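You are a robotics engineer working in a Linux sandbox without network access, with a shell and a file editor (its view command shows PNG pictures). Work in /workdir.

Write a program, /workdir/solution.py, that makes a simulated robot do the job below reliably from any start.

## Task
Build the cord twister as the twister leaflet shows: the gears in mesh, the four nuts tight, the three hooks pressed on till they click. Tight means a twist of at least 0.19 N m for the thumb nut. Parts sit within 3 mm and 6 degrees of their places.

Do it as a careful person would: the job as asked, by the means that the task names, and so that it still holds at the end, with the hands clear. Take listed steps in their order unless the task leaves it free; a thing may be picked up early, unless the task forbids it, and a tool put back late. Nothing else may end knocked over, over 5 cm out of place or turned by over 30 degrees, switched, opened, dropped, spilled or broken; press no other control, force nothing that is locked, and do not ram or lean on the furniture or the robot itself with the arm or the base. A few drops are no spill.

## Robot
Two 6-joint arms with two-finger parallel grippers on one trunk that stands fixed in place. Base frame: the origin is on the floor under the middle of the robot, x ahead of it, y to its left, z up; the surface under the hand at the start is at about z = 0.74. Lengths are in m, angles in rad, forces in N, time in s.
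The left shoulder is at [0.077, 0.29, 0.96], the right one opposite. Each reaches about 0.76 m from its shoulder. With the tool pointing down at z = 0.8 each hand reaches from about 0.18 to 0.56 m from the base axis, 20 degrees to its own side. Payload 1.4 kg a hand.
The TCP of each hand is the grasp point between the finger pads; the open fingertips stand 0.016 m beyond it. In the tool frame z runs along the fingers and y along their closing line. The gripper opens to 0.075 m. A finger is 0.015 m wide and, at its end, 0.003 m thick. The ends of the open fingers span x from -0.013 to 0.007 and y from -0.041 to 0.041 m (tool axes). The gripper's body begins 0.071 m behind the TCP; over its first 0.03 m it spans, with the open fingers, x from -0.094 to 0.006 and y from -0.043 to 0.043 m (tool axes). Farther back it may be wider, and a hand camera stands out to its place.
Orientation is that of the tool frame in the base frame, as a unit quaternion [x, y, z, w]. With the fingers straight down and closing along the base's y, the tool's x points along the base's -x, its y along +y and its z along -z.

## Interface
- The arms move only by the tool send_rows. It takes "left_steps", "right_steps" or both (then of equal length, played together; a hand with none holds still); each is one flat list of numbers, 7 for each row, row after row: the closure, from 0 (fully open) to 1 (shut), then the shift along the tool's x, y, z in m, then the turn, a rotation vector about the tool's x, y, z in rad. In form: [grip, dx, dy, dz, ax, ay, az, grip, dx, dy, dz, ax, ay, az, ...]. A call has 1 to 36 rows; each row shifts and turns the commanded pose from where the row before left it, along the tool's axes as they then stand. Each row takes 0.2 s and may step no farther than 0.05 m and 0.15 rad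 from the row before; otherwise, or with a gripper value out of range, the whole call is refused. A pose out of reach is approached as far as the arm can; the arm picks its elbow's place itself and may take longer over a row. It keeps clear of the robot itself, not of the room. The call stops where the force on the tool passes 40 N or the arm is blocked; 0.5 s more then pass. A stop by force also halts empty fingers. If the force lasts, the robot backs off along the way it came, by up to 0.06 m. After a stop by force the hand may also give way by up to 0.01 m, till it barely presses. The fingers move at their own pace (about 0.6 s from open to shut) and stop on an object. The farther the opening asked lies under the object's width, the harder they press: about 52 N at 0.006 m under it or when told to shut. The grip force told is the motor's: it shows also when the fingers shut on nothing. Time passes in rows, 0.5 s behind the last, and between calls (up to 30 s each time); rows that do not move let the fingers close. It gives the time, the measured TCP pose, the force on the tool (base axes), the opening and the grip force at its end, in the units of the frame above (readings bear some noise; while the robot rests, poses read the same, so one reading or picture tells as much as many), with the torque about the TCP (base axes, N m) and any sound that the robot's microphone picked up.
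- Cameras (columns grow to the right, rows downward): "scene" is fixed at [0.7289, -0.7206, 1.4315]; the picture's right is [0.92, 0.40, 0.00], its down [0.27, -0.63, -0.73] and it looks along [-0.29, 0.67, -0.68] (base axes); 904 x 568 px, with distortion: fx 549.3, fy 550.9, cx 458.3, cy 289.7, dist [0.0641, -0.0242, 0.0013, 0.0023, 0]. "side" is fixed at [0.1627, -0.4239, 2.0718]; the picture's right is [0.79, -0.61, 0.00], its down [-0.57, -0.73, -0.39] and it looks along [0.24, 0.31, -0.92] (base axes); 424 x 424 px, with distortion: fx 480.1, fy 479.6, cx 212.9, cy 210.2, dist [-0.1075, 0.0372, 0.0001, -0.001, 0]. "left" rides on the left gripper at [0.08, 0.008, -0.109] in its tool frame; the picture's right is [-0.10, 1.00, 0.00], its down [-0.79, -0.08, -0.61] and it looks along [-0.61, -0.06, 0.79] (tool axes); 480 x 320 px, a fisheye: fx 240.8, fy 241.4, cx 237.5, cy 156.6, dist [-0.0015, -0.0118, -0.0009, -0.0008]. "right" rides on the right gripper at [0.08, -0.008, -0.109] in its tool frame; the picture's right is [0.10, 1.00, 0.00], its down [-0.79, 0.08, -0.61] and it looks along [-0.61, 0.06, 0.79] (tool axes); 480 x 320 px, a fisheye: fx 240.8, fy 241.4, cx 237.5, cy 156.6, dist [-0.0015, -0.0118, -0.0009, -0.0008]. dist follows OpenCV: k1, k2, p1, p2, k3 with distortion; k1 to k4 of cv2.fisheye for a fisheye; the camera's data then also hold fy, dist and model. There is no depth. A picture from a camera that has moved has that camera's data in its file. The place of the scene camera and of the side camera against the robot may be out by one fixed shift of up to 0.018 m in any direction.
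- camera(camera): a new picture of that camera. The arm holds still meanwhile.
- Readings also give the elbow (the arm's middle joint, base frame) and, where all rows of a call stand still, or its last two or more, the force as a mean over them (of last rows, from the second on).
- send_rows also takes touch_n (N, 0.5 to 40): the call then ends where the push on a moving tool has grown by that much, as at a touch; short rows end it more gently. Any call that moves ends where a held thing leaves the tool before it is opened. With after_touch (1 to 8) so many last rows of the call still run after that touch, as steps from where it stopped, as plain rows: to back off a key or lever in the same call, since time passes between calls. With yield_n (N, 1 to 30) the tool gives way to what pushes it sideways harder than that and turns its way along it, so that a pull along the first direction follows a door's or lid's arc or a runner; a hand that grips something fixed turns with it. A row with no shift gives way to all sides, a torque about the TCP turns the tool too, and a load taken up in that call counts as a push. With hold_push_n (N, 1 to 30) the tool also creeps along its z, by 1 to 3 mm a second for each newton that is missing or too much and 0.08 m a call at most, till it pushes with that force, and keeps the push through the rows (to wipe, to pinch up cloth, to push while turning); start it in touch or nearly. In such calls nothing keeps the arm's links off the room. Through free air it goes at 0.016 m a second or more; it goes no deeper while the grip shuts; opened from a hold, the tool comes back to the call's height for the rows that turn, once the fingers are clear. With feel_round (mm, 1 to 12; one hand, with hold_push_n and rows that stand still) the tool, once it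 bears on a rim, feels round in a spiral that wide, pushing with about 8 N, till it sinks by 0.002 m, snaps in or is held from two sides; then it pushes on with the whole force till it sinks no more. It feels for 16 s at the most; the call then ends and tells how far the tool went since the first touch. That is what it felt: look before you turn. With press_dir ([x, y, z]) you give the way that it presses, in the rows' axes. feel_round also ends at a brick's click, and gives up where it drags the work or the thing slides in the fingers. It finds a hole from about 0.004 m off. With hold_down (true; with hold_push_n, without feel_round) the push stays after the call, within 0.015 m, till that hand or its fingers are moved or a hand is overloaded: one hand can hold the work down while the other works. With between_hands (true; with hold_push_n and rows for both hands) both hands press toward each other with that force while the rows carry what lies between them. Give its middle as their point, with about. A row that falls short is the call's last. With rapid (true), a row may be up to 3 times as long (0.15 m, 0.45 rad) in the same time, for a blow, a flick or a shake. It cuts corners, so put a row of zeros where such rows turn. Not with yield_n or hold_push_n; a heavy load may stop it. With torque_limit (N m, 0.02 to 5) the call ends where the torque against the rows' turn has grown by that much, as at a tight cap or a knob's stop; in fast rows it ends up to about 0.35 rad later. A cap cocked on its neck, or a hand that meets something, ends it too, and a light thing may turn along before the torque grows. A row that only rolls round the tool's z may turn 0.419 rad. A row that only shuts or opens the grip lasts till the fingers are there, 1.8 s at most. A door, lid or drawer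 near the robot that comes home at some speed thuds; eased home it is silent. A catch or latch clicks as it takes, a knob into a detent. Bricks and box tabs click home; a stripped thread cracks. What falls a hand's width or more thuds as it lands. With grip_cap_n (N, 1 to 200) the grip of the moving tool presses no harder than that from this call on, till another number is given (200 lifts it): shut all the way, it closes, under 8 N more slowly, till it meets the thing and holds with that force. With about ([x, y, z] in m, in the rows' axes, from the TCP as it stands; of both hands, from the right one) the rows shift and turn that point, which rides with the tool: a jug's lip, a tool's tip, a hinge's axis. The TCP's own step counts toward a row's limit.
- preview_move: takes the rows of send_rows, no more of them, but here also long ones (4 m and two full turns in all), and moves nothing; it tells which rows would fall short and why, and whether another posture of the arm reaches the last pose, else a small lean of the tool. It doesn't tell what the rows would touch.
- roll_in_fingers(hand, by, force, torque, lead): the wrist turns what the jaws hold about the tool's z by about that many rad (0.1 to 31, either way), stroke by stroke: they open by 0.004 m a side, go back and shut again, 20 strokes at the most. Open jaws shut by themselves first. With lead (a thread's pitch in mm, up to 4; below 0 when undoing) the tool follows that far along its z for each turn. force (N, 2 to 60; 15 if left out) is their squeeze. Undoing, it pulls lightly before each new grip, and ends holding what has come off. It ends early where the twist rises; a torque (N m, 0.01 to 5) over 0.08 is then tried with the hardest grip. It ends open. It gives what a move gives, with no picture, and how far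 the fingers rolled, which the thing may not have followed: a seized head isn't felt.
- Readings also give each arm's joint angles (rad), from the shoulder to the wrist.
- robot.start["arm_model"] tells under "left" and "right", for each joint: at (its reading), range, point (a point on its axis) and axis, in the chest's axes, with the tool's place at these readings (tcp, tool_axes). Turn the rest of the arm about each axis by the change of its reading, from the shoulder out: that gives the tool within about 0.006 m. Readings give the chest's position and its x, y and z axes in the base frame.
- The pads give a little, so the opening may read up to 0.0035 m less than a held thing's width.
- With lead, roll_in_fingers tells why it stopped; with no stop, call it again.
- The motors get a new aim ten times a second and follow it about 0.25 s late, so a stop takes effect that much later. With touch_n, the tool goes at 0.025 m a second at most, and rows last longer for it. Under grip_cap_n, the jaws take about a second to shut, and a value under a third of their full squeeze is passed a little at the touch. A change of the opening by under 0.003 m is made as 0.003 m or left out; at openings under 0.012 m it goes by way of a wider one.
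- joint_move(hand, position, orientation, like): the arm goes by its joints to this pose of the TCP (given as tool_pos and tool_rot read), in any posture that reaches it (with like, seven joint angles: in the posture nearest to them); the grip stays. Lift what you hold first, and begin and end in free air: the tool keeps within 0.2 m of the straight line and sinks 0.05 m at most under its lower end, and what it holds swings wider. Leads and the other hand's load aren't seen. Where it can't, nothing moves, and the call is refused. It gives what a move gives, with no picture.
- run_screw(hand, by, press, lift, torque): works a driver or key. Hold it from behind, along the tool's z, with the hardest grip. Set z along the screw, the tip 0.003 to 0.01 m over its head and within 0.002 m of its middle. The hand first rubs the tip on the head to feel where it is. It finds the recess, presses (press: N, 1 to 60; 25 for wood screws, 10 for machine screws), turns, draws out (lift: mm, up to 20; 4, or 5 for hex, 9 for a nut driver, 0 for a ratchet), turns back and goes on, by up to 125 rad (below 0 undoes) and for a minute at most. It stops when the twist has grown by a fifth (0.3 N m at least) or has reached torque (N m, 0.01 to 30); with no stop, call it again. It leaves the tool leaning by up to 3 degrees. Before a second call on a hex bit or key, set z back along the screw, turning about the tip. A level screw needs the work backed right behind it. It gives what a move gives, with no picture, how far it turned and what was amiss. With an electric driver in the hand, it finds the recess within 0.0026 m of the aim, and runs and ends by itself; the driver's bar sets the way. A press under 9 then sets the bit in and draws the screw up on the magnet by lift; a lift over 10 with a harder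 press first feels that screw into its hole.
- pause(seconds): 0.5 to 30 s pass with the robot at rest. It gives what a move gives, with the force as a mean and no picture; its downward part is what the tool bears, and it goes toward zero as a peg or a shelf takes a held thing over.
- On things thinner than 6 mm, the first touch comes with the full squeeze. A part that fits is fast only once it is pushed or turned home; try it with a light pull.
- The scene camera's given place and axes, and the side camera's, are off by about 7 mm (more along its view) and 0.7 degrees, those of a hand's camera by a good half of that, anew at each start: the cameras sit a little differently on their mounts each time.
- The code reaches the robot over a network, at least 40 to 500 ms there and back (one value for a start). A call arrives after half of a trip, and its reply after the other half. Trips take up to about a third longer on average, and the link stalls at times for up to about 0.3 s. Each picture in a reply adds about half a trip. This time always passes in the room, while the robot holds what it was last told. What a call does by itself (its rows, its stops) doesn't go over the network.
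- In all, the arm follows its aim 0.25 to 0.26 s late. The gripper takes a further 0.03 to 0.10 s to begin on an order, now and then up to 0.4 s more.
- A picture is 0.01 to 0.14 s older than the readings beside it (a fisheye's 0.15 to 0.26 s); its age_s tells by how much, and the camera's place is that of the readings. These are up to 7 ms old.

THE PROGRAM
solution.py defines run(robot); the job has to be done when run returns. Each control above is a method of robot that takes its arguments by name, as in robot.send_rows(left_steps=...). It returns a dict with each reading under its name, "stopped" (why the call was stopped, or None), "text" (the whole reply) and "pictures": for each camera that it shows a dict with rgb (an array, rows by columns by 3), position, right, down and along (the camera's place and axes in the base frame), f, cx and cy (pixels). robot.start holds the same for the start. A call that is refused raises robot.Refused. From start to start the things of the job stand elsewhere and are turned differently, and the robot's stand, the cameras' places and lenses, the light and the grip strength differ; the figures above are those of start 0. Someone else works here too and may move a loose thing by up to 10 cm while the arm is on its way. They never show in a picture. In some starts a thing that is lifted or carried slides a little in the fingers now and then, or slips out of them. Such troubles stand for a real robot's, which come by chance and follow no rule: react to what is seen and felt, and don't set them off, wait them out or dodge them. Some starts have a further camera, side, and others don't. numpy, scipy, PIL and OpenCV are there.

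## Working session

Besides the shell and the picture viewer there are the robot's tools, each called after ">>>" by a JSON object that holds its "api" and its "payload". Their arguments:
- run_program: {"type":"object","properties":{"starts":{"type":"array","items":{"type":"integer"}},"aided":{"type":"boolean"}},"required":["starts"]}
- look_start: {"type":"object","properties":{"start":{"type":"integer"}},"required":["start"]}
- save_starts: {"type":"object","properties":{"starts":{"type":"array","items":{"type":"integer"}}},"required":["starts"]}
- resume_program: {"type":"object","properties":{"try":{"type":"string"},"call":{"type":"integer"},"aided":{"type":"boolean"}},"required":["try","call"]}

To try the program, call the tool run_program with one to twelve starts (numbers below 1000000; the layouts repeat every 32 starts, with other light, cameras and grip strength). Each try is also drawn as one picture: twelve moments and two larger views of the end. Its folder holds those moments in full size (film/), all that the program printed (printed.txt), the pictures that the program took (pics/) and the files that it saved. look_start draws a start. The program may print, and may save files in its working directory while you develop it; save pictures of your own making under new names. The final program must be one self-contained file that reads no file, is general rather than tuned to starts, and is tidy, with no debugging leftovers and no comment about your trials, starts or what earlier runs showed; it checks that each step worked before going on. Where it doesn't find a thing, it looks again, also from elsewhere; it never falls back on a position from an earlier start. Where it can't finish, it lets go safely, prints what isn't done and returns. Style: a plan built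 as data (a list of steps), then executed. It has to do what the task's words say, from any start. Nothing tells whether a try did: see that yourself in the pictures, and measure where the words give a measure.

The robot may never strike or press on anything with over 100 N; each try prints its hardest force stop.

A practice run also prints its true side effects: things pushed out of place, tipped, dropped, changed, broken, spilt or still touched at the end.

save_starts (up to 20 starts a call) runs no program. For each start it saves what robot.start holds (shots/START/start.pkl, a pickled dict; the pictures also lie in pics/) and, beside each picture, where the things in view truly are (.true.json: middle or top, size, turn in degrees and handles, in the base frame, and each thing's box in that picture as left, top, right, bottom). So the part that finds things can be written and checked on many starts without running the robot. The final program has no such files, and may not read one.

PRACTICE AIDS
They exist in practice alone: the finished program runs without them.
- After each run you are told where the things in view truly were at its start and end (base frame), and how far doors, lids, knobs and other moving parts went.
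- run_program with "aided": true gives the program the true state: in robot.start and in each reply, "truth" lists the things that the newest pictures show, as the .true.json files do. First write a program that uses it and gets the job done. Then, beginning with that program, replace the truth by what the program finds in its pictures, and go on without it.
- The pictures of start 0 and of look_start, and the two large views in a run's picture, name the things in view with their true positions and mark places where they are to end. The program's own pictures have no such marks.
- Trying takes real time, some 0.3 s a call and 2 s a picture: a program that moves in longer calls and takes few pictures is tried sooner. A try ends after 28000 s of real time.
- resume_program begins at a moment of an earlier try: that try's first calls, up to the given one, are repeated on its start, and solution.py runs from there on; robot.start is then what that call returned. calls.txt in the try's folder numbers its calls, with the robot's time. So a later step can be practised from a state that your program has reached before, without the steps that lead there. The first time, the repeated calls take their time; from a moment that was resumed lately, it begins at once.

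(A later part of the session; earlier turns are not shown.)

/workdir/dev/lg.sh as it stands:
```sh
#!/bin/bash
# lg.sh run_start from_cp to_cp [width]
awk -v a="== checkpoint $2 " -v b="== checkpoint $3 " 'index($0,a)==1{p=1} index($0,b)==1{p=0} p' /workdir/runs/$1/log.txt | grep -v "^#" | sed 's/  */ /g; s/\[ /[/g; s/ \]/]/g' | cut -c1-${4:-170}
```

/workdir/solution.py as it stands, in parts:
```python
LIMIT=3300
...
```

>>> {"api": "run_program", "payload": {"starts": [32,39,42,44,45,48,49,58,46], "aided": true}}

```text
start 32: the program ran to its end; ended at 2249 s after 1028 calls; force stops 0; side effects: none; picture: runs/034_start32/film.png
truly, at the start (base frame, m): drive gear middle [0.637, 0.277, 0.783], turned -48.0 degrees; small gear middle [0.515, 0.14, 0.8], turned -90.0 degrees; small gear middle [0.455, 0.14, 0.8], turned -90.0 degrees; small gear middle [0.395, 0.14, 0.8], turned -90.0 degrees; spacer middle [0.677, -0.11, 0.758], turned 127.0 degrees; spacer middle [0.359, 0.049, 0.766], turned -117.0 degrees; spacer middle [0.396, -0.399, 0.758], turned -148.0 degrees; spacer middle [0.342, -0.395, 0.758], turned 29.0 degrees; gear cover middle [0.572, -0.257, 0.775], turned -90.0 degrees; thumb nut middle [0.406, 0.077, 0.755], turned -73.0 degrees; thumb nut middle [0.499, -0.155, 0.755], turned -48.0 degrees; thumb nut middle [0.428, -0.299, 0.755], turned -90.0 degrees; thumb nut middle [0.588, -0.422, 0.747], turned -23.0 degrees; strand hook middle [0.363, 0.289, 0.75], turned 6.0 degrees; strand hook middle [0.518, 0.192, 0.756], turned -30.0 degrees; strand hook middle [0.352, 0.196, 0.756], turned 113.0 degrees
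truly, at the end (base frame, m): drive gear middle [0.54, -0.036, 0.791], turned -43.0 degrees; small gear middle [0.581, -0.036, 0.805], turned -91.0 degrees; small gear middle [0.52, -0.001, 0.805], turned -101.0 degrees; small gear middle [0.52, -0.071, 0.805], turned -112.0 degrees; spacer middle [0.598, 0.023, 0.796], turned 142.0 degrees; spacer middle [0.599, -0.093, 0.796], turned -147.0 degrees; spacer middle [0.482, 0.022, 0.796], turned -87.0 degrees; spacer middle [0.482, -0.093, 0.796], turned 79.0 degrees; gear cover middle [0.54, -0.036, 0.825], turned -90.0 degrees; thumb nut middle [0.599, 0.023, 0.825], turned -128.0 degrees; thumb nut middle [0.599, -0.093, 0.825], turned -103.0 degrees; thumb nut middle [0.483, 0.023, 0.825], turned -79.0 degrees; thumb nut middle [0.483, -0.093, 0.825], turned -33.0 degrees; strand hook middle [0.521, -0.07, 0.842], turned 49.0 degrees; strand hook middle [0.581, -0.036, 0.842], turned -74.0 degrees; strand hook middle [0.521, -0.001, 0.842], turned 3.0 degrees
#641 tighten nut 1: the nut does not come tight
left 0 [] ear x ear ear ear cer cer cer cer ver nut nut nut nut ook snap ook snap ook snap calls 1028 real 2890 cpu 93 MB 466

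start 39: the program ran to its end; ended at 2586 s after 1364 calls; force stops 0; side effects: twister hook is still touched; picture: runs/034_start39/film.png
truly, at the start (base frame, m): drive gear middle [0.581, 0.222, 0.77], turned 176.0 degrees; small gear middle [0.465, 0.29, 0.8], turned -90.0 degrees; small gear middle [0.405, 0.29, 0.8], turned -90.0 degrees; small gear middle [0.345, 0.29, 0.8], turned -90.0 degrees; spacer middle [0.292, -0.017, 0.766], turned -21.0 degrees; spacer middle [0.59, 0.166, 0.766], turned 3.0 degrees; spacer middle [0.313, -0.17, 0.766], turned 28.0 degrees; spacer middle [0.426, -0.115, 0.766], turned -74.0 degrees; gear cover middle [0.522, -0.107, 0.775], turned -90.0 degrees; thumb nut middle [0.555, -0.022, 0.755], turned 2.0 degrees; thumb nut middle [0.287, 0.049, 0.755], turned 135.0 degrees; thumb nut middle [0.306, -0.284, 0.747], turned -61.0 degrees; thumb nut middle [0.361, -0.253, 0.747], turned -33.0 degrees; strand hook middle [0.282, 0.25, 0.75], turned 128.0 degrees; strand hook middle [0.29, 0.309, 0.756], turned 166.0 degrees; strand hook middle [0.285, 0.337, 0.756], turned -91.0 degrees
truly, at the end (base frame, m): drive gear middle [0.492, 0.114, 0.791], turned -127.0 degrees; small gear middle [0.532, 0.114, 0.805], turned -132.0 degrees; small gear middle [0.472, 0.149, 0.805], turned -113.0 degrees; small gear middle [0.472, 0.079, 0.805], turned -124.0 degrees; spacer middle [0.434, 0.172, 0.796], turned 20.0 degrees; spacer middle [0.55, 0.172, 0.796], turned -5.0 degrees; spacer middle [0.433, 0.056, 0.796], turned 47.0 degrees; spacer middle [0.549, 0.055, 0.796], turned -65.0 degrees; gear cover middle [0.491, 0.115, 0.825], turned -90.0 degrees; thumb nut middle [0.55, 0.172, 0.825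], turned 171.0 degrees; thumb nut middle [0.55, 0.056, 0.825], turned 147.0 degrees; thumb nut middle [0.434, 0.172, 0.825], turned -77.0 degrees; thumb nut middle [0.434, 0.056, 0.825], turned 173.0 degrees; strand hook middle [0.283, 0.25, 0.75], turned 126.0 degrees; strand hook middle [0.531, 0.115, 0.842], turned -21.0 degrees; strand hook middle [0.287, 0.335, 0.756], turned -90.0 degrees
#501 set the drive gear in: the drive gear does not go into its place
#559 mesh small gear 1: the left hand was stopped: stopped in row 6 (left hand): the held thing left the tool; the commanded pose is now the measured one
#1064 set nut 3 on: the right hand did not get to its place: stopped in row 7 (right hand): the held thing left the tool; the commanded pose is now the measured one
#1163 set nut 4 on: the fingers closed to 0 mm on the thumb nut
#1256 tighten nut 4: the fingers closed to 20 mm on the nut
['TimeoutError: LIMIT', '']
left 3 press hook 1 on ear ear jig ear ear ear ear ear ear ear ear ear ear ear ear ear ear x cer cer cer cer ver nut nut nut push nut ook snap calls 1364 real 3301 cpu 264 MB 548

start 42: the program ran to its end; ended at 2281 s after 1275 calls; force stops 0; side effects: none; picture: runs/034_start42/film.png
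truly, at the start (base frame, m): drive gear middle [0.364, 0.048, 0.783], turned 148.0 degrees; small gear middle [0.515, 0.19, 0.8], turned -90.0 degrees; small gear middle [0.455, 0.19, 0.8], turned -90.0 degrees; small gear middle [0.395, 0.19, 0.8], turned -90.0 degrees; spacer middle [0.355, -0.016, 0.766], turned 148.0 degrees; spacer middle [0.675, -0.13, 0.758], turned -152.0 degrees; spacer middle [0.458, -0.348, 0.758], turned 106.0 degrees; spacer middle [0.409, -0.381, 0.758], turned 97.0 degrees; gear cover middle [0.572, -0.207, 0.775], turned -90.0 degrees; thumb nut middle [0.549, 0.13, 0.755], turned 112.0 degrees; thumb nut middle [0.38, -0.074, 0.755], turned 136.0 degrees; thumb nut middle [0.433, -0.261, 0.755], turned 105.0 degrees; thumb nut middle [0.507, -0.324, 0.747], turned 155.0 degrees; strand hook middle [0.539, 0.262, 0.756], turned -100.0 degrees; strand hook middle [0.592, 0.298, 0.756], turned 41.0 degrees; strand hook middle [0.605, 0.227, 0.756], turned 133.0 degrees
truly, at the end (base frame, m): drive gear middle [0.539, 0.015, 0.791], turned -174.0 degrees; small gear middle [0.58, 0.015, 0.805], turned -113.0 degrees; small gear middle [0.519, 0.05, 0.805], turned -96.0 degrees; small gear middle [0.52, -0.02, 0.805], turned -101.0 degrees; spacer middle [0.598, -0.042, 0.796], turned 139.0 degrees; spacer middle [0.597, 0.074, 0.796], turned -113.0 degrees; spacer middle [0.482, 0.073, 0.796], turned 156.0 degrees; spacer middle [0.481, -0.043, 0.796], turned 137.0 degrees; gear cover middle [0.54, 0.015, 0.825], turned -90.0 degrees; thumb nut middle [0.597, 0.073, 0.825], turned 73.0 degrees; thumb nut middle [0.598, -0.043, 0.825], turned 100.0 degrees; thumb nut middle [0.481, 0.073, 0.825], turned 106.0 degrees; thumb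 nut middle [0.482, -0.043, 0.825], turned 179.0 degrees; strand hook middle [0.52, 0.05, 0.842], turned 8.0 degrees; strand hook middle [0.58, 0.016, 0.842], turned 73.0 degrees; strand hook middle [0.52, -0.02, 0.842], turned 61.0 degrees
#1082 press hook 1 on: the hook sits askew in the fingers
#1147 press hook 2 on: the left hand did not get to its place: stopped in row 16 (left hand): the held thing left the tool; the commanded pose is now the measured one
left 0 [] push ear ear ear ear cer cer cer cer ver nut nut nut nut ook JAM x x ook JAM ook JAM x x ook JAM ook snap x x ook snap push ook snap calls 1275 real 2851 cpu 138 MB 468

start 44: the program ran to its end; ended at 2718 s after 1457 calls; force stops 0; side effects: none; picture: runs/034_start44/film.png
truly, at the start (base frame, m): drive gear middle [0.576, 0.142, 0.783], turned 85.0 degrees; small gear middle [0.465, 0.19, 0.8], turned -90.0 degrees; small gear middle [0.405, 0.19, 0.8], turned -90.0 degrees; small gear middle [0.345, 0.19, 0.8], turned -90.0 degrees; spacer middle [0.521, -0.1, 0.766], turned -14.0 degrees; spacer middle [0.559, -0.111, 0.766], turned 114.0 degrees; spacer middle [0.435, -0.358, 0.758], turned 164.0 degrees; spacer middle [0.381, -0.197, 0.766], turned -8.0 degrees; gear cover middle [0.522, -0.207, 0.775], turned -90.0 degrees; thumb nut middle [0.628, -0.188, 0.752], turned -52.0 degrees; thumb nut middle [0.384, 0.136, 0.755], turned -24.0 degrees; thumb nut middle [0.544, -0.373, 0.747], turned -135.0 degrees; thumb nut middle [0.278, -0.279, 0.751], turned 150.0 degrees; strand hook middle [0.358, 0.315, 0.756], turned 39.0 degrees; strand hook middle [0.349, 0.26, 0.756], turned -83.0 degrees; strand hook middle [0.467, 0.237, 0.756], turned 48.0 degrees
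truly, at the end (base frame, m): drive gear middle [0.491, 0.015, 0.791], turned 111.0 degrees; small gear middle [0.532, 0.014, 0.805], turned -109.0 degrees; small gear middle [0.472, 0.05, 0.805], turned -93.0 degrees; small gear middle [0.47, -0.02, 0.805], turned -101.0 degrees; spacer middle [0.55, 0.072, 0.796], turned -4.0 degrees; spacer middle [0.549, -0.044, 0.796], turned 114.0 degrees; spacer middle [0.432, -0.043, 0.796], turned -156.0 degrees; spacer middle [0.434, 0.072, 0.796], turned 22.0 degrees; gear cover middle [0.492, 0.015, 0.825], turned -91.0 degrees; thumb nut middle [0.549, -0.044, 0.825], turned 138.0 degrees; thumb nut middle [0.433, -0.043, 0.825], turned -75.0 degrees; thumb nut middle [0.55, 0.072, 0.825], turned -126.0 degrees; thumb nut middle [0.434, 0.073, 0.825], turned -175.0 degrees; strand hook middle [0.471, 0.05, 0.842], turned -145.0 degrees; strand hook middle [0.532, 0.014, 0.842], turned -7.0 degrees; strand hook middle [0.47, -0.02, 0.842], turned -148.0 degrees
#473 set nut 1 on: the left hand did not get to its place: stopped in row 5 (left hand): the held thing left the tool; the commanded pose is now the measured one
#1398 press hook 3 on: the hook does not go into its place
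left 0 [] push ear ear ear ear cer cer cer cer ver nut nut nut nut nut nut push nut x x x nut nut ook snap ook snap ook JAM x ook JAM x ook JAM x x x ook JAM x x ook JAM ook snap calls 1457 real 3251 cpu 155 MB 511

start 45: the program ran to its end; ended at 2178 s after 1268 calls; force stops 0; side effects: none; picture: runs/034_start45/film.png
truly, at the start (base frame, m): drive gear middle [0.594, 0.423, 0.783], turned 25.0 degrees; small gear middle [0.515, 0.29, 0.8], turned -90.0 degrees; small gear middle [0.455, 0.29, 0.8], turned -90.0 degrees; small gear middle [0.395, 0.29, 0.8], turned -90.0 degrees; spacer middle [0.516, 0.002, 0.766], turned -41.0 degrees; spacer middle [0.447, -0.002, 0.766], turned -73.0 degrees; spacer middle [0.372, -0.152, 0.766], turned 77.0 degrees; spacer middle [0.547, -0.274, 0.758], turned 95.0 degrees; gear cover middle [0.572, -0.107, 0.775], turned -90.0 degrees; thumb nut middle [0.356, 0.083, 0.755], turned 90.0 degrees; thumb nut middle [0.344, 0.142, 0.755], turned 18.0 degrees; thumb nut middle [0.368, -0.2, 0.755], turned -74.0 degrees; thumb nut middle [0.661, -0.092, 0.755], turned -2.0 degrees; strand hook middle [0.377, 0.446, 0.75], turned -18.0 degrees; strand hook middle [0.347, 0.387, 0.756], turned -35.0 degrees; strand hook middle [0.584, 0.369, 0.756], turned -97.0 degrees
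truly, at the end (base frame, m): drive gear middle [0.539, 0.114, 0.791], turned 18.0 degrees; small gear middle [0.579, 0.115, 0.805], turned -105.0 degrees; small gear middle [0.519, 0.149, 0.805], turned -117.0 degrees; small gear middle [0.518, 0.08, 0.805], turned -124.0 degrees; spacer middle [0.598, 0.172, 0.796], turned -11.0 degrees; spacer middle [0.596, 0.057, 0.796], turned -63.0 degrees; spacer middle [0.481, 0.173, 0.796], turned 118.0 degrees; spacer middle [0.48, 0.057, 0.796], turned 124.0 degrees; gear cover middle [0.539, 0.114, 0.825], turned -90.0 degrees; thumb nut middle [0.481, 0.173, 0.825], turned 76.0 degrees; thumb nut middle [0.597, 0.172, 0.825], turned 14.0 degrees; thumb nut middle [0.48, 0.057, 0.825], turned 67.0 degrees; thumb nut middle [0.596, 0.056, 0.825], turned -26.0 degrees; strand hook middle [0.518, 0.08, 0.842], turned 177.0 degrees; strand hook middle [0.579, 0.114, 0.842], turned -73.0 degrees; strand hook middle [0.519, 0.15, 0.842], turned 30.0 degrees
#836 tighten nut 4: the fingers closed to 19 mm on the nut
#856 tighten nut 4: the fingers closed to 20 mm on the nut
left 0 [] ear ear ear ear cer cer cer cer x x x ver nut nut nut nut ook snap ook snap ook snap calls 1268 real 3207 cpu 116 MB 410

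start 48: the program ran to its end; ended at 1149 s after 537 calls; force stops 0; side effects: none; picture: runs/034_start48/film.png
truly, at the start (base frame, m): drive gear middle [0.542, 0.418, 0.783], turned 140.0 degrees; small gear middle [0.465, 0.34, 0.8], turned -90.0 degrees; small gear middle [0.405, 0.34, 0.8], turned -90.0 degrees; small gear middle [0.345, 0.34, 0.8], turned -90.0 degrees; spacer middle [0.399, 0.291, 0.766], turned -178.0 degrees; spacer middle [0.275, 0.059, 0.758], turned -73.0 degrees; spacer middle [0.295, -0.079, 0.766], turned -68.0 degrees; spacer middle [0.428, -0.13, 0.766], turned 104.0 degrees; gear cover middle [0.522, -0.057, 0.775], turned -90.0 degrees; thumb nut middle [0.448, 0.05, 0.755], turned -66.0 degrees; thumb nut middle [0.291, -0.002, 0.755], turned -173.0 degrees; thumb nut middle [0.609, -0.048, 0.755], turned 114.0 degrees; thumb nut middle [0.352, -0.168, 0.748], turned -150.0 degrees; strand hook middle [0.447, 0.511, 0.748], turned 99.0 degrees; strand hook middle [0.393, 0.411, 0.756], turned 21.0 degrees; strand hook middle [0.539, 0.552, 0.749], turned -102.0 degrees
truly, at the end (base frame, m): drive gear middle [0.456, 0.391, 0.771], turned 30.0 degrees; small gear middle [0.465, 0.34, 0.8], turned -90.0 degrees; small gear middle [0.405, 0.34, 0.8], turned -90.0 degrees; small gear middle [0.345, 0.34, 0.8], turned -90.0 degrees; spacer middle [0.399, 0.291, 0.766], turned -178.0 degrees; spacer middle [0.275, 0.059, 0.758], turned -73.0 degrees; spacer middle [0.295, -0.079, 0.766], turned -68.0 degrees; spacer middle [0.428, -0.13, 0.766], turned 104.0 degrees; gear cover middle [0.522, -0.057, 0.775], turned -90.0 degrees; thumb nut middle [0.448, 0.05, 0.755], turned -66.0 degrees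; thumb nut middle [0.291, -0.002, 0.755], turned -173.0 degrees; thumb nut middle [0.609, -0.048, 0.755], turned 114.0 degrees; thumb nut middle [0.352, -0.168, 0.748], turned -150.0 degrees; strand hook middle [0.447, 0.511, 0.748], turned 99.0 degrees; strand hook middle [0.393, 0.411, 0.756], turned 21.0 degrees; strand hook middle [0.539, 0.552, 0.749], turned -102.0 degrees
#243 find the parts: a drive gear is nowhere to be seen
#301 find the parts: a drive gear is nowhere to be seen
#361 find the parts: a drive gear is nowhere to be seen
#417 find the parts: a drive gear is nowhere to be seen
#475 find the parts: a drive gear is nowhere to be seen
#535 find the parts: a drive gear is nowhere to be seen
left 22 find the parts  calls 537 real 1091 cpu 344 MB 559

start 49: the program ran to its end; ended at 2534 s after 1471 calls; force stops 0; side effects: none; picture: runs/034_start49/film.png
truly, at the start (base frame, m): drive gear middle [0.639, 0.321, 0.783], turned -108.0 degrees; small gear middle [0.515, 0.19, 0.8], turned -90.0 degrees; small gear middle [0.455, 0.19, 0.8], turned -90.0 degrees; small gear middle [0.395, 0.19, 0.8], turned -90.0 degrees; spacer middle [0.647, -0.081, 0.766], turned -99.0 degrees; spacer middle [0.448, 0.148, 0.766], turned -32.0 degrees; spacer middle [0.357, -0.381, 0.758], turned -134.0 degrees; spacer middle [0.38, -0.289, 0.766], turned -30.0 degrees; gear cover middle [0.572, -0.207, 0.775], turned -90.0 degrees; thumb nut middle [0.369, 0.075, 0.755], turned 175.0 degrees; thumb nut middle [0.366, 0.135, 0.755], turned 144.0 degrees; thumb nut middle [0.426, -0.358, 0.747], turned -130.0 degrees; thumb nut middle [0.516, -0.294, 0.755], turned 19.0 degrees; strand hook middle [0.496, 0.141, 0.756], turned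 -39.0 degrees; strand hook middle [0.337, 0.266, 0.75], turned 85.0 degrees; strand hook middle [0.704, 0.222, 0.749], turned 6.0 degrees
truly, at the end (base frame, m): drive gear middle [0.54, 0.014, 0.791], turned -109.0 degrees; small gear middle [0.581, 0.013, 0.805], turned -103.0 degrees; small gear middle [0.521, 0.049, 0.805], turned -115.0 degrees; small gear middle [0.519, -0.021, 0.805], turned -97.0 degrees; spacer middle [0.599, 0.071, 0.796], turned -100.0 degrees; spacer middle [0.598, -0.045, 0.796], turned -83.0 degrees; spacer middle [0.48, -0.044, 0.796], turned -94.0 degrees; spacer middle [0.483, 0.073, 0.796], turned -2.0 degrees; gear cover middle [0.54, 0.014, 0.825], turned -91.0 degrees; thumb nut middle [0.599, 0.071, 0.825], turned 145.0 degrees; thumb nut middle [0.483, 0.072, 0.825], turned 120.0 degrees; thumb nut middle [0.481, -0.044, 0.825], turned -132.0 degrees; thumb nut middle [0.597, -0.045, 0.825], turned -79.0 degrees; strand hook middle [0.581, 0.013, 0.842], turned -2.0 degrees; strand hook middle [0.521, 0.049, 0.842], turned 76.0 degrees; strand hook middle [0.52, -0.021, 0.842], turned 21.0 degrees
#892 tighten nut 2: the fingers closed to 0 mm on the nut
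#1141 press hook 1 on: the hook is not where it was
left 0 [] push push ear ear x ear ear cer cer cer jig cer cer cer x x x ver x x x x x nut x nut nut nut x x x x x x x x x x ook snap ook snap ook snap calls 1471 real 3095 cpu 144 MB 467

start 58: the program ran to its end; ended at 2137 s after 1003 calls; force stops 0; side effects: twister cover on the floor; picture: runs/034_start58/film.png
truly, at the start (base frame, m): drive gear middle [0.423, 0.074, 0.775], turned -144.0 degrees; small gear middle [0.615, 0.29, 0.8], turned -90.0 degrees; small gear middle [0.555, 0.29, 0.8], turned -90.0 degrees; small gear middle [0.495, 0.29, 0.8], turned -90.0 degrees; spacer middle [0.588, 0.005, 0.766], turned 126.0 degrees; spacer middle [0.461, 0.143, 0.766], turned -163.0 degrees; spacer middle [0.537, -0.183, 0.766], turned 91.0 degrees; spacer middle [0.441, -0.089, 0.766], turned -87.0 degrees; gear cover middle [0.672, -0.107, 0.775], turned -90.0 degrees; thumb nut middle [0.452, 0.005, 0.755], turned 86.0 degrees; thumb nut middle [0.488, -0.043, 0.755], turned -19.0 degrees; thumb nut middle [0.483, -0.261, 0.747], turned 107.0 degrees; thumb nut middle [0.607, -0.192, 0.755], turned 108.0 degrees; strand hook middle [0.436, 0.277, 0.756], turned 106.0 degrees; strand hook middle [0.582, 0.251, 0.757], turned 145.0 degrees; strand hook middle [0.457, 0.221, 0.756], turned -152.0 degrees
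truly, at the end (base frame, m): drive gear middle [0.641, 0.115, 0.791], turned -114.0 degrees; small gear middle [0.681, 0.115, 0.805], turned -97.0 degrees; small gear middle [0.62, 0.15, 0.805], turned -105.0 degrees; small gear middle [0.62, 0.08, 0.805], turned -116.0 degrees; spacer middle [0.699, 0.173, 0.796], turned 136.0 degrees; spacer middle [0.699, 0.057, 0.796], turned -164.0 degrees; spacer middle [0.582, 0.057, 0.796], turned 109.0 degrees; spacer middle [0.583, 0.173, 0.796], turned -46.0 degrees; gear cover middle [0.145, -0.233, 0.027], turned -3.0 degrees; thumb nut middle [0.452, 0.005, 0.755], turned 86.0 degrees; thumb nut middle [0.488, -0.043, 0.755], turned -19.0 degrees; thumb nut middle [0.483, -0.263, 0.747], turned 116.0 degrees; thumb nut middle [0.607, -0.192, 0.755], turned 108.0 degrees; strand hook middle [0.436, 0.277, 0.756], turned 106.0 degrees; strand hook middle [0.583, 0.251, 0.757], turned 145.0 degrees; strand hook middle [0.458, 0.221, 0.756], turned -152.0 degrees
#667 put the cover on: the cover does not go into its place
#749 put the cover on: a cover is nowhere to be seen
#811 put the cover on: a cover is nowhere to be seen
#875 put the cover on: a cover is nowhere to be seen
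#939 put the cover on: a cover is nowhere to be seen
#1001 put the cover on: a cover is nowhere to be seen
left 12 put the cover on ear ear ear ear cer cer cer cer x x x x x x x x x x x x calls 1003 real 2018 cpu 224 MB 432

start 46: the program ran to its end; ended at 2287 s after 1130 calls; force stops 0; side effects: none; picture: runs/034_start46/film.png
truly, at the start (base frame, m): drive gear middle [0.441, 0.333, 0.783], turned 36.0 degrees; small gear middle [0.515, 0.24, 0.8], turned -90.0 degrees; small gear middle [0.455, 0.24, 0.8], turned -90.0 degrees; small gear middle [0.395, 0.24, 0.8], turned -90.0 degrees; spacer middle [0.32, 0.17, 0.758], turned 4.0 degrees; spacer middle [0.4, -0.013, 0.766], turned -80.0 degrees; spacer middle [0.44, -0.274, 0.758], turned 32.0 degrees; spacer middle [0.478, -0.332, 0.758], turned 159.0 degrees; gear cover middle [0.572, -0.157, 0.775], turned -90.0 degrees; thumb nut middle [0.365, 0.122, 0.755], turned -85.0 degrees; thumb nut middle [0.473, -0.12, 0.755], turned 7.0 degrees; thumb nut middle [0.328, -0.159, 0.751], turned -94.0 degrees; thumb nut middle [0.483, -0.19, 0.755], turned 56.0 degrees; strand hook middle [0.543, 0.312, 0.756], turned 92.0 degrees; strand hook middle [0.333, 0.25, 0.756], turned 29.0 degrees; strand hook middle [0.691, 0.293, 0.749], turned -153.0 degrees
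truly, at the end (base frame, m): drive gear middle [0.541, 0.065, 0.791], turned 37.0 degrees; small gear middle [0.581, 0.066, 0.805], turned -107.0 degrees; small gear middle [0.52, 0.1, 0.805], turned -118.0 degrees; small gear middle [0.52, 0.031, 0.805], turned -96.0 degrees; spacer middle [0.599, 0.008, 0.796], turned -27.0 degrees; spacer middle [0.599, 0.123, 0.796], turned -59.0 degrees; spacer middle [0.483, 0.124, 0.796], turned 82.0 degrees; spacer middle [0.482, 0.007, 0.796], turned -161.0 degrees; gear cover middle [0.54, 0.066, 0.825], turned -89.0 degrees; thumb nut middle [0.598, 0.123, 0.825], turned -122.0 degrees; thumb nut middle [0.598, 0.007, 0.825], turned -4.0 degrees; thumb nut middle [0.482, 0.007, 0.825], turned -125.0 degrees; thumb nut middle [0.482, 0.123, 0.825], turned 54.0 degrees; strand hook middle [0.581, 0.065, 0.842], turned -98.0 degrees; strand hook middle [0.52, 0.1, 0.842], turned -103.0 degrees; strand hook middle [0.52, 0.03, 0.842], turned -23.0 degrees
left 0 [] push push push ear ear ear ear cer cer cer cer x ver x x nut x nut x nut nut x nut nut nut ook snap ook snap ook snap calls 1130 real 2663 cpu 136 MB 476
```

```bash
cd /workdir; sort -n /tmp/mem.txt | tail -1
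for s in 32 39 42 44 45 49 46; do grep "^== check" runs/034_start$s/log.txt | awk '{for(i=1;i<=NF;i++) if($i=="real") {printf "%s:%d ", $3, $(i+1)-p; p=$(i+1)}} END{print ""}'; done; dev/lg.sh 034_start48 1 2 150 | head -24; dev/lg.sh 034_start58 11 12 170 | head -70
```

```text
2796
0:0 1:58 2:286 3:3 4:51 5:70 6:39 7:40 8:55 9:48 10:53 11:58 12:53 13:44 14:828 15:52 16:331 17:53 18:286 19:36 20:239 21:64 22:62 
0:0 1:55 2:583 3:35 4:393 5:49 6:30 7:30 8:70 9:58 10:52 11:56 12:41 13:41 14:456 15:39 16:278 17:65 18:236 19:111 20:558 
0:0 1:54 2:272 3:66 4:39 5:33 6:37 7:34 8:45 9:40 10:45 11:51 12:49 13:41 14:261 15:43 16:344 17:41 18:263 19:50 20:343 21:467 22:149 
0:0 1:65 2:286 3:47 4:54 5:34 6:37 7:35 8:56 9:51 10:52 11:46 12:49 13:217 14:213 15:88 16:246 17:103 18:335 19:237 20:215 21:73 22:55 
0:0 1:56 2:268 3:1 4:38 5:36 6:37 7:34 8:39 9:38 10:35 11:46 12:133 13:37 14:247 15:41 16:268 17:36 18:272 19:36 20:1197 21:71 22:117 
0:0 1:54 2:283 3:55 4:41 5:33 6:53 7:29 8:37 9:125 10:51 11:52 12:125 13:188 14:385 15:76 16:373 17:42 18:262 19:36 20:212 21:380 22:108 
0:0 1:58 2:308 3:119 4:43 5:32 6:37 7:35 8:43 9:47 10:59 11:50 12:84 13:263 14:245 15:76 16:288 17:45 18:257 19:55 20:349 21:54 22:57 
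== checkpoint 1 call 59 find the parts real 55 cpu 6 MB 208
 IDENT ov[0, 1] cover at [512. -56. 771.] asked [517. -58. 776.] sc 0.80 tilt 0.0 head 173.0 1.9s TRUE [10. -1. 4.] tilt 0 yaw -90.0
 IDENT ov[2, 3] drive gear at [562. 391. 770.] asked [532. 422. 778.] sc 0.00 tilt 51.0 head -4.0 6.6s TRUE [-106. -0. 1.] tilt 54 yaw 30.0
 IDENT ov[4, 5] small gear at [452. 344. 801.] asked [452. 342. 790.] sc 0.72 tilt 0.0 head -179.0 3.5s TRUE [13. -4. -1.] tilt 0 yaw -90.0
 IDENT ov[6, 7] small gear at [392. 343. 801.] asked [392. 342. 790.] sc 0.74 tilt 0.0 head -179.0 3.3s TRUE [13. -3. -1.] tilt 0 yaw -90.0
 IDENT ov[8, 9] small gear at [332. 343. 800.] asked [332. 341. 790.] sc 0.74 tilt 1.0 head -111.0 3.5s TRUE [13. -3. -0.] tilt 0 yaw -90.0
 IDENT ov[10, 11] thumb nut at [439. 49. 752.] asked [438. 51. 756.] sc 0.84 tilt 4.0 head -42.0 1.8s TRUE [9. 1. 3.] tilt 0 yaw -66.0
 IDENT ov[12, 13] thumb nut at [601. -48. 757.] asked [601. -49. 756.] sc 0.84 tilt 5.0 head -11.0 2.5s TRUE [8. 0. -2.] tilt 0 yaw 114.0
 IDENT ov[14, 15] thumb nut at [342. -176. 749.] asked [340. -170. 748.] sc 0.83 tilt 12.0 head -76.0 1.9s TRUE [10. 8. -1.] tilt 12 yaw -150.0
 IDENT ov[16, 17] thumb nut at [282. -5. 753.] asked [279. -4. 756.] sc 0.86 tilt 4.0 head -19.0 2.2s TRUE [9. 3. 2.] tilt 0 yaw -173.0
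 IDENT ov[18, 19] spacer at [286. -82. 768.] asked [281. -78. 762.] sc 0.82 tilt 1.0 head 125.0 1.5s TRUE [9. 3. -2.] tilt 0 yaw -68.0
 IDENT ov[20, 21] spacer at [266. 57. 756.] asked [264. 62. 754.] sc 0.79 tilt 1.0 head 169.0 1.5s TRUE [9. 2. 2.] tilt 0 yaw -73.0
 IDENT ov[22, 23] spacer at [387. 297. 761.] asked [388. 293. 762.] sc 0.72 tilt 1.0 head -110.0 1.4s TRUE [12. -6. 5.] tilt 0 yaw -178.0
 IDENT ov[24, 25] spacer at [421. -134. 768.] asked [416. -129. 762.] sc 0.87 tilt 1.0 head 103.0 1.5s TRUE [7. 4. -2.] tilt 0 yaw 104.0
 IDENT ov[26, 27] hook at [433. 517. 749.] asked [418. 509. 748.] sc 0.44 tilt 83.0 head 6.0 3.1s TRUE [14. -6. -1.] tilt 90 yaw 99.0
 IDENT ov[28, 29, 30] hook at [433. 515. 748.] asked [433. 517. 748.] sc 0.47 tilt 85.0 head 8.0 3.9s TRUE [14. -4. -0.] tilt 90 yaw 99.0
 IDENT ov[31, 32] hook at [380. 408. 748.] asked [383. 393. 756.] sc 0.47 tilt 94.0 head 113.0 3.2s TRUE [13. 3. 8.] tilt 90 yaw 21.0
 IDENT ov[33, 34, 35] hook at [381. 414. 755.] asked [380. 408. 756.] sc 0.46 tilt 95.0 head 110.0 5.1s TRUE [12. -3. 1.] tilt 90 yaw 21.0
 IDENT ov[36, 37] hook at [277. 70. 744.] asked [272. 78. 748.] sc 0.38 tilt 91.0 head 91.0 2.5s TRUE [116. 341. 12.] tilt 90 yaw 21.0
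 IDENT ov[38, 39, 40] hook at [286. 65. 752.] asked [277. 70. 748.] sc 0.17 tilt 87.0 head -90.0 4.3s TRUE [107. 346. 4.] tilt 90 yaw 21.0
 IDENT ov[41, 42] hook at [428. -124. 751.] asked [404. -129. 756.] sc 0.00 tilt 88.0 head 31.0 2.8s TRUE [-35. 535. 5.] tilt 90 yaw 21.0
 IDENT ov[43, 44] hook at [609. -36. 737.] asked [607. -27. 748.] sc 0.33 tilt 90.0 head 85.0 3.1s TRUE [-216. 447. 19.] tilt 90 yaw 21.0
 IDENT ov[45, 46, 47] hook at [605. -31. 740.] asked [609. -36. 748.] sc 0.34 tilt 97.0 head 91.0 4.3s TRUE [-212. 442. 16.] tilt 90 yaw 21.0
 IDENT ov[48, 49] hook at [583. 496. 744.] asked [602. 493. 748.] sc 0.30 tilt 82.0 head 173.0 2.3s TRUE [-44. 56. 5.] tilt 90 yaw -102.0
== checkpoint 11 call 418 put the cover on real 788 cpu 87 MB 432
 PLAN cover at [663. -110. 775.] spots 0 0.1s -> right cost 0.9 w 22 tilt 60>60 final True to [633. 116. 813.]
 track88 COVER sc 0.76 sh 0.86 moved [-0.3 1.9 -1.]mm [-0.6 -0.3 0.3]deg sd [0.2 0.2 0.1] at [663.1 -107.9 763.]
 track89 COVER sc 0.69 sh 1.00 moved [-0.9 0.8 -0.4]mm [0.1 -0.2 0.]deg sd [0.2 0.2 0.1] at [662.2 -107.2 762.7]
 track90 COVER sc 0.62 sh 1.00 moved [-0.4 -0.2 0.2]mm [0.3 -0.2 -0.]deg sd [0.4 0.3 0.1] at [661.8 -107.4 762.8]
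 INSPECT ov91 sc 0.59 sh 0.95 moved [-0.6 -0.2 -0.6]mm [-0.1 -0.1 -0.4]deg at [17.4 -0.2 18.2] tilt 0.8 TRUE [11. 0. -0.] tilt 1 yaw -90.0
 INSPECT ov92 sc 0.62 sh 0.95 moved [0.2 -0. -0.3]mm [0.2 0. 0.1]deg at [17.5 -0.2 17.9] tilt 1.4 TRUE [9. 0. -4.] tilt 2 yaw -90.0
 SIGHT [1.7 0.6 2.2]mm [-0. -0.2 0.]deg [0.3 0.3 0.3]
 INSPECT ov93 sc 0.62 sh 0.95 moved [0.1 -0. -0.2]mm [0.2 0. 0.2]deg at [17.7 -0.2 17.7] tilt 0.3 TRUE [9. 1. -3.] tilt 0 yaw -90.0
 SIGHT [1.7 0. 2.4]mm [0.1 -0.2 0.]deg [0.3 0.4 0.4]
 LINED [-0.6 0.3 28.9]mm [-0. 0.1 -0.4]deg
 TAP cover blocked free [1.5 1.2 -1.] [0.4 -0.3 -0.] end [2.5 2.7 -1.7] tilt 61
 EASE F [-2.3 -2. 9.3] axis [-0.6 -0.6] z [633.5 119.2 832.7]
 ENTER False [3. 5.2 -0.7]mm [1.3 -1.4 0.3]deg F [-2.6 -1.5 3.2]
 INSPECT ov94 sc 0.46 sh 0.95 moved [-0.6 -0. -0.2]mm [4.1 0.2 2.3]deg at [17.1 -0.3 17.4] tilt 0.3 TRUE [9. 1. -4.] tilt 2 yaw -88.0
 SIGHT [1.6 0.3 2.9]mm [0.1 -0.2 0.]deg [0.3 0.4 0.3]
 INSPECT ov95 sc 0.46 sh 0.95 moved [-0.1 -0. -0.]mm [-0.9 0.1 -0.5]deg at [17. -0.3 17.4] tilt 0.3 TRUE [8. 3. -4.] tilt 2 yaw -83.0
 SIGHT [2.6 -0.6 2.9]mm [-0. -0.3 -0.1]deg [0.3 0.4 0.3]
 LINED [-0.6 -0.7 25.5]mm [-0.1 0.1 0.]deg
 TAP cover blocked free [2. 0.8 -0.1] [0.4 -0.8 -0.2] end [2. 0.8 -0.1] tilt 61
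 EASE F [0.8 0.8 9.7] axis [-0.8 -0.4] z [635.2 113.9 834.1]
 ENTER False [3.1 1.8 -0.7]mm [1.3 -1.4 -0.1]deg F [-1.5 -0.4 3.7]
 INSPECT ov96 sc 0.38 sh 0.95 moved [-0.6 -0. -0.6]mm [-4.6 0.3 -2.8]deg at [16.4 -0.3 16.8] tilt 0.6 TRUE [9. 0. -5.] tilt 2 yaw -83.0
 SIGHT [1.7 1.2 3.3]mm [-0.1 -0.2 0.]deg [0.2 0.4 0.4]
 INSPECT ov97 sc 0.58 sh 0.96 moved [0.7 -0. -4.7]mm [-2.1 -0.7 -2.7]deg at [17.1 -0.3 12.1] tilt 2.0 TRUE [15. 2. -7.] tilt 2 yaw -87.0
 SIGHT [0.1 1.8 3.2]mm [0.1 -0.2 0.1]deg [0.3 0.4 0.4]
 INSPECT ov98 sc 0.59 sh 0.95 moved [0.3 0. -0.6]mm [1.3 0.1 0.5]deg at [17.4 -0.3 11.4] tilt 0.5 TRUE [15. 2. -7.] tilt 3 yaw -90.0
 SIGHT [0.4 2.4 2.7]mm [0.1 -0.2 0.1]deg [0.3 0.3 0.3]
 LINED [0.2 -0.6 30.4]mm [0.1 -0. -0.7]deg
 TAP cover blocked free [2.3 2.1 4.6] [0.6 -0.8 -0.1] end [2.3 2.1 4.6] tilt 61
 EASE F [0. 0.4 7.3] axis [-1. -0.1] z [634.7 119.7 836.4]
 ENTER False [5.3 3.4 2.]mm [0.9 -2.4 0.4]deg F [-1.1 -1.9 2.5]
 INSPECT ov99 sc 0.65 sh 0.96 moved [1.1 -0. 0.1]mm [-1.6 0.5 -0.8]deg at [18.5 -0.3 11.5] tilt 0.4 TRUE [14. 4. -6.] tilt 3 yaw -87.0
 SIGHT [1.8 0.9 3.7]mm [-0.1 -0.4 0.1]deg [0.3 0.3 0.4]
 INSPECT ov100 sc 0.63 sh 0.96 moved [0.1 0. -0.1]mm [0. 0.1 -0.]deg at [18.6 -0.3 11.5] tilt 0.3 TRUE [15. 3. -6.] tilt 2 yaw -88.0
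 SIGHT [1.1 2. 3.2]mm [0.1 -0.2 0.1]deg [0.3 0.3 0.3]
 LINED [0.2 -0.4 30.3]mm [-0. 0.1 0.1]deg
 TAP cover blocked free [2.9 1.7 1.6] [0.7 -1.2 -0.4] end [2.9 1.7 1.6] tilt 62
 EASE F [0.4 0.5 8.1] axis [-1.7 -0.5] z [632.8 116.9 836.]
 ENTER False [4.6 2.8 0.5]mm [1.2 -3. -0.1]deg F [-1. -0.9 3.6]
 INSPECT ov101 sc 0.57 sh 0.89 moved [0.1 0. -0.2]mm [-0.4 0.7 -0.1]deg at [18.6 -0.3 11.2] tilt 0.4 TRUE [15. 3. -5.] tilt 2 yaw -86.0
 SIGHT [1.3 1.3 2.5]mm [0.1 -0.2 0.1]deg [0.3 0.4 0.4]
 LINED [0. -0.4 29.1]mm [0.1 0.4 -0.]deg
 TAP cover blocked free [0.8 1. 2.8] [0.5 -0.3 0.1] end [0.8 1. 2.8] tilt 62
 EASE F [0.3 0.8 8.7] axis [-0.6 0.1] z [631.9 118.2 836.4]
 ENTER False [2.6 2.8 1.7]mm [0.7 -1.8 0.1]deg F [1.5 1.1 3.1]
 INSPECT ov102 sc 0.67 sh 0.96 moved [-0.6 0.2 0.6]mm [-4.6 -0.6 -2.8]deg at [18. -0.1 11.8] tilt 1.4 TRUE [14. 3. -5.] tilt 1 yaw -82.0
 SIGHT [1.6 0.3 2.7]mm [0. -0.3 0.]deg [0.3 0.3 0.3]
 INSPECT ov103 sc 0.70 sh 0.95 moved [0. 0. -0.3]mm [-1.3 -0.1 -0.9]deg at [18. -0.1 11.5] tilt 0.4 TRUE [15. 2. -7.] tilt 2 yaw -87.0
 SIGHT [0.6 2.3 3.1]mm [0. -0.3 0.1]deg [0.3 0.3 0.4]
 LINED [0. 0.7 29.5]mm [-0.2 -0.2 0.]deg
 TAP cover blocked free [2.1 0.7 1.7] [0.2 -1.1 -0.] end [2.1 0.7 1.7] tilt 61
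 EASE F [-0.1 1.6 9.2] axis [-1.6 -0.1] z [634.7 114.9 836.1]
 ENTER False [4.8 0.4 0.6]mm [0.8 -2.7 -0.1]deg F [-1.1 -0.8 3.2]
 INSPECT ov104 sc 0.64 sh 0.83 moved [-0.1 0. -0.3]mm [-0.3 0.5 -0.5]deg at [17.9 -0. 11.2] tilt 0.9 TRUE [16. 1. -5.] tilt 3 yaw -86.0
 SIGHT [0.6 1.9 2.]mm [0.1 -0.1 0.]deg [0.3 0.3 0.3]
 LINED [0.2 1.6 31.2]mm [0.1 0.1 0.1]deg
 TAP cover blocked free [2.8 1.5 3.9] [0.5 -0.9 0.] end [2.8 1.5 3.9] tilt 62
 EASE F [2.5 3.1 6.3] axis [-1.1 -0.3] z [638.1 120.4 838.]
 ENTER False [4.4 1.6 3.2]mm [0.1 -1.9 0.6]deg F [0.7 1.3 2.6]
 INSPECT ov105 sc 0.73 sh 0.95 moved [0.9 0. 0.2]mm [-0.9 -0.2 -0.2]deg at [18.8 -0. 11.3] tilt 0.3 TRUE [17. 1. -6.] tilt 2 yaw -87.0
 SIGHT [0.5 2.4 2.8]mm [0.1 -0.1 0.1]deg [0.3 0.3 0.4]
 LINED [-0.5 0. 29.7]mm [0.1 -0.2 0.5]deg
 TAP cover blocked free [2.1 1.2 1.3] [1. -1.5 0.] end [2.1 1.2 1.3] tilt 62
 EASE F [-0.7 -0.7 6.2] axis [-1.9 -0.5] z [631.2 116. 835.3]
 ENTER False [4.8 1.3 -0.1]mm [0.9 -3.3 0.2]deg F [-0.6 -0.4 4.1]
 INSPECT ov106 sc 0.66 sh 0.87 moved [2. 0.1 -3.5]mm [-1.2 1.4 -0.8]deg at [20.8 0.1 7.8] tilt 0.7 TRUE [18. 5. -5.] tilt 3 yaw -87.0
 SIGHT [2.1 -0.2 2.4]mm [0.1 -0.1 -0.]deg [0.4 0.3 0.3]
 INSPECT ov107 sc 0.70 sh 0.86 moved [0.3 0. 0.1]mm [1. 0.1 0.7]deg at [21.1 0.1 7.9] tilt 0.6 TRUE [19. 4. -4.] tilt 2 yaw -89.0
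 SIGHT [1.1 1. 2.5]mm [-0. -0.2 0.]deg [0.5 0.3 0.3]
```

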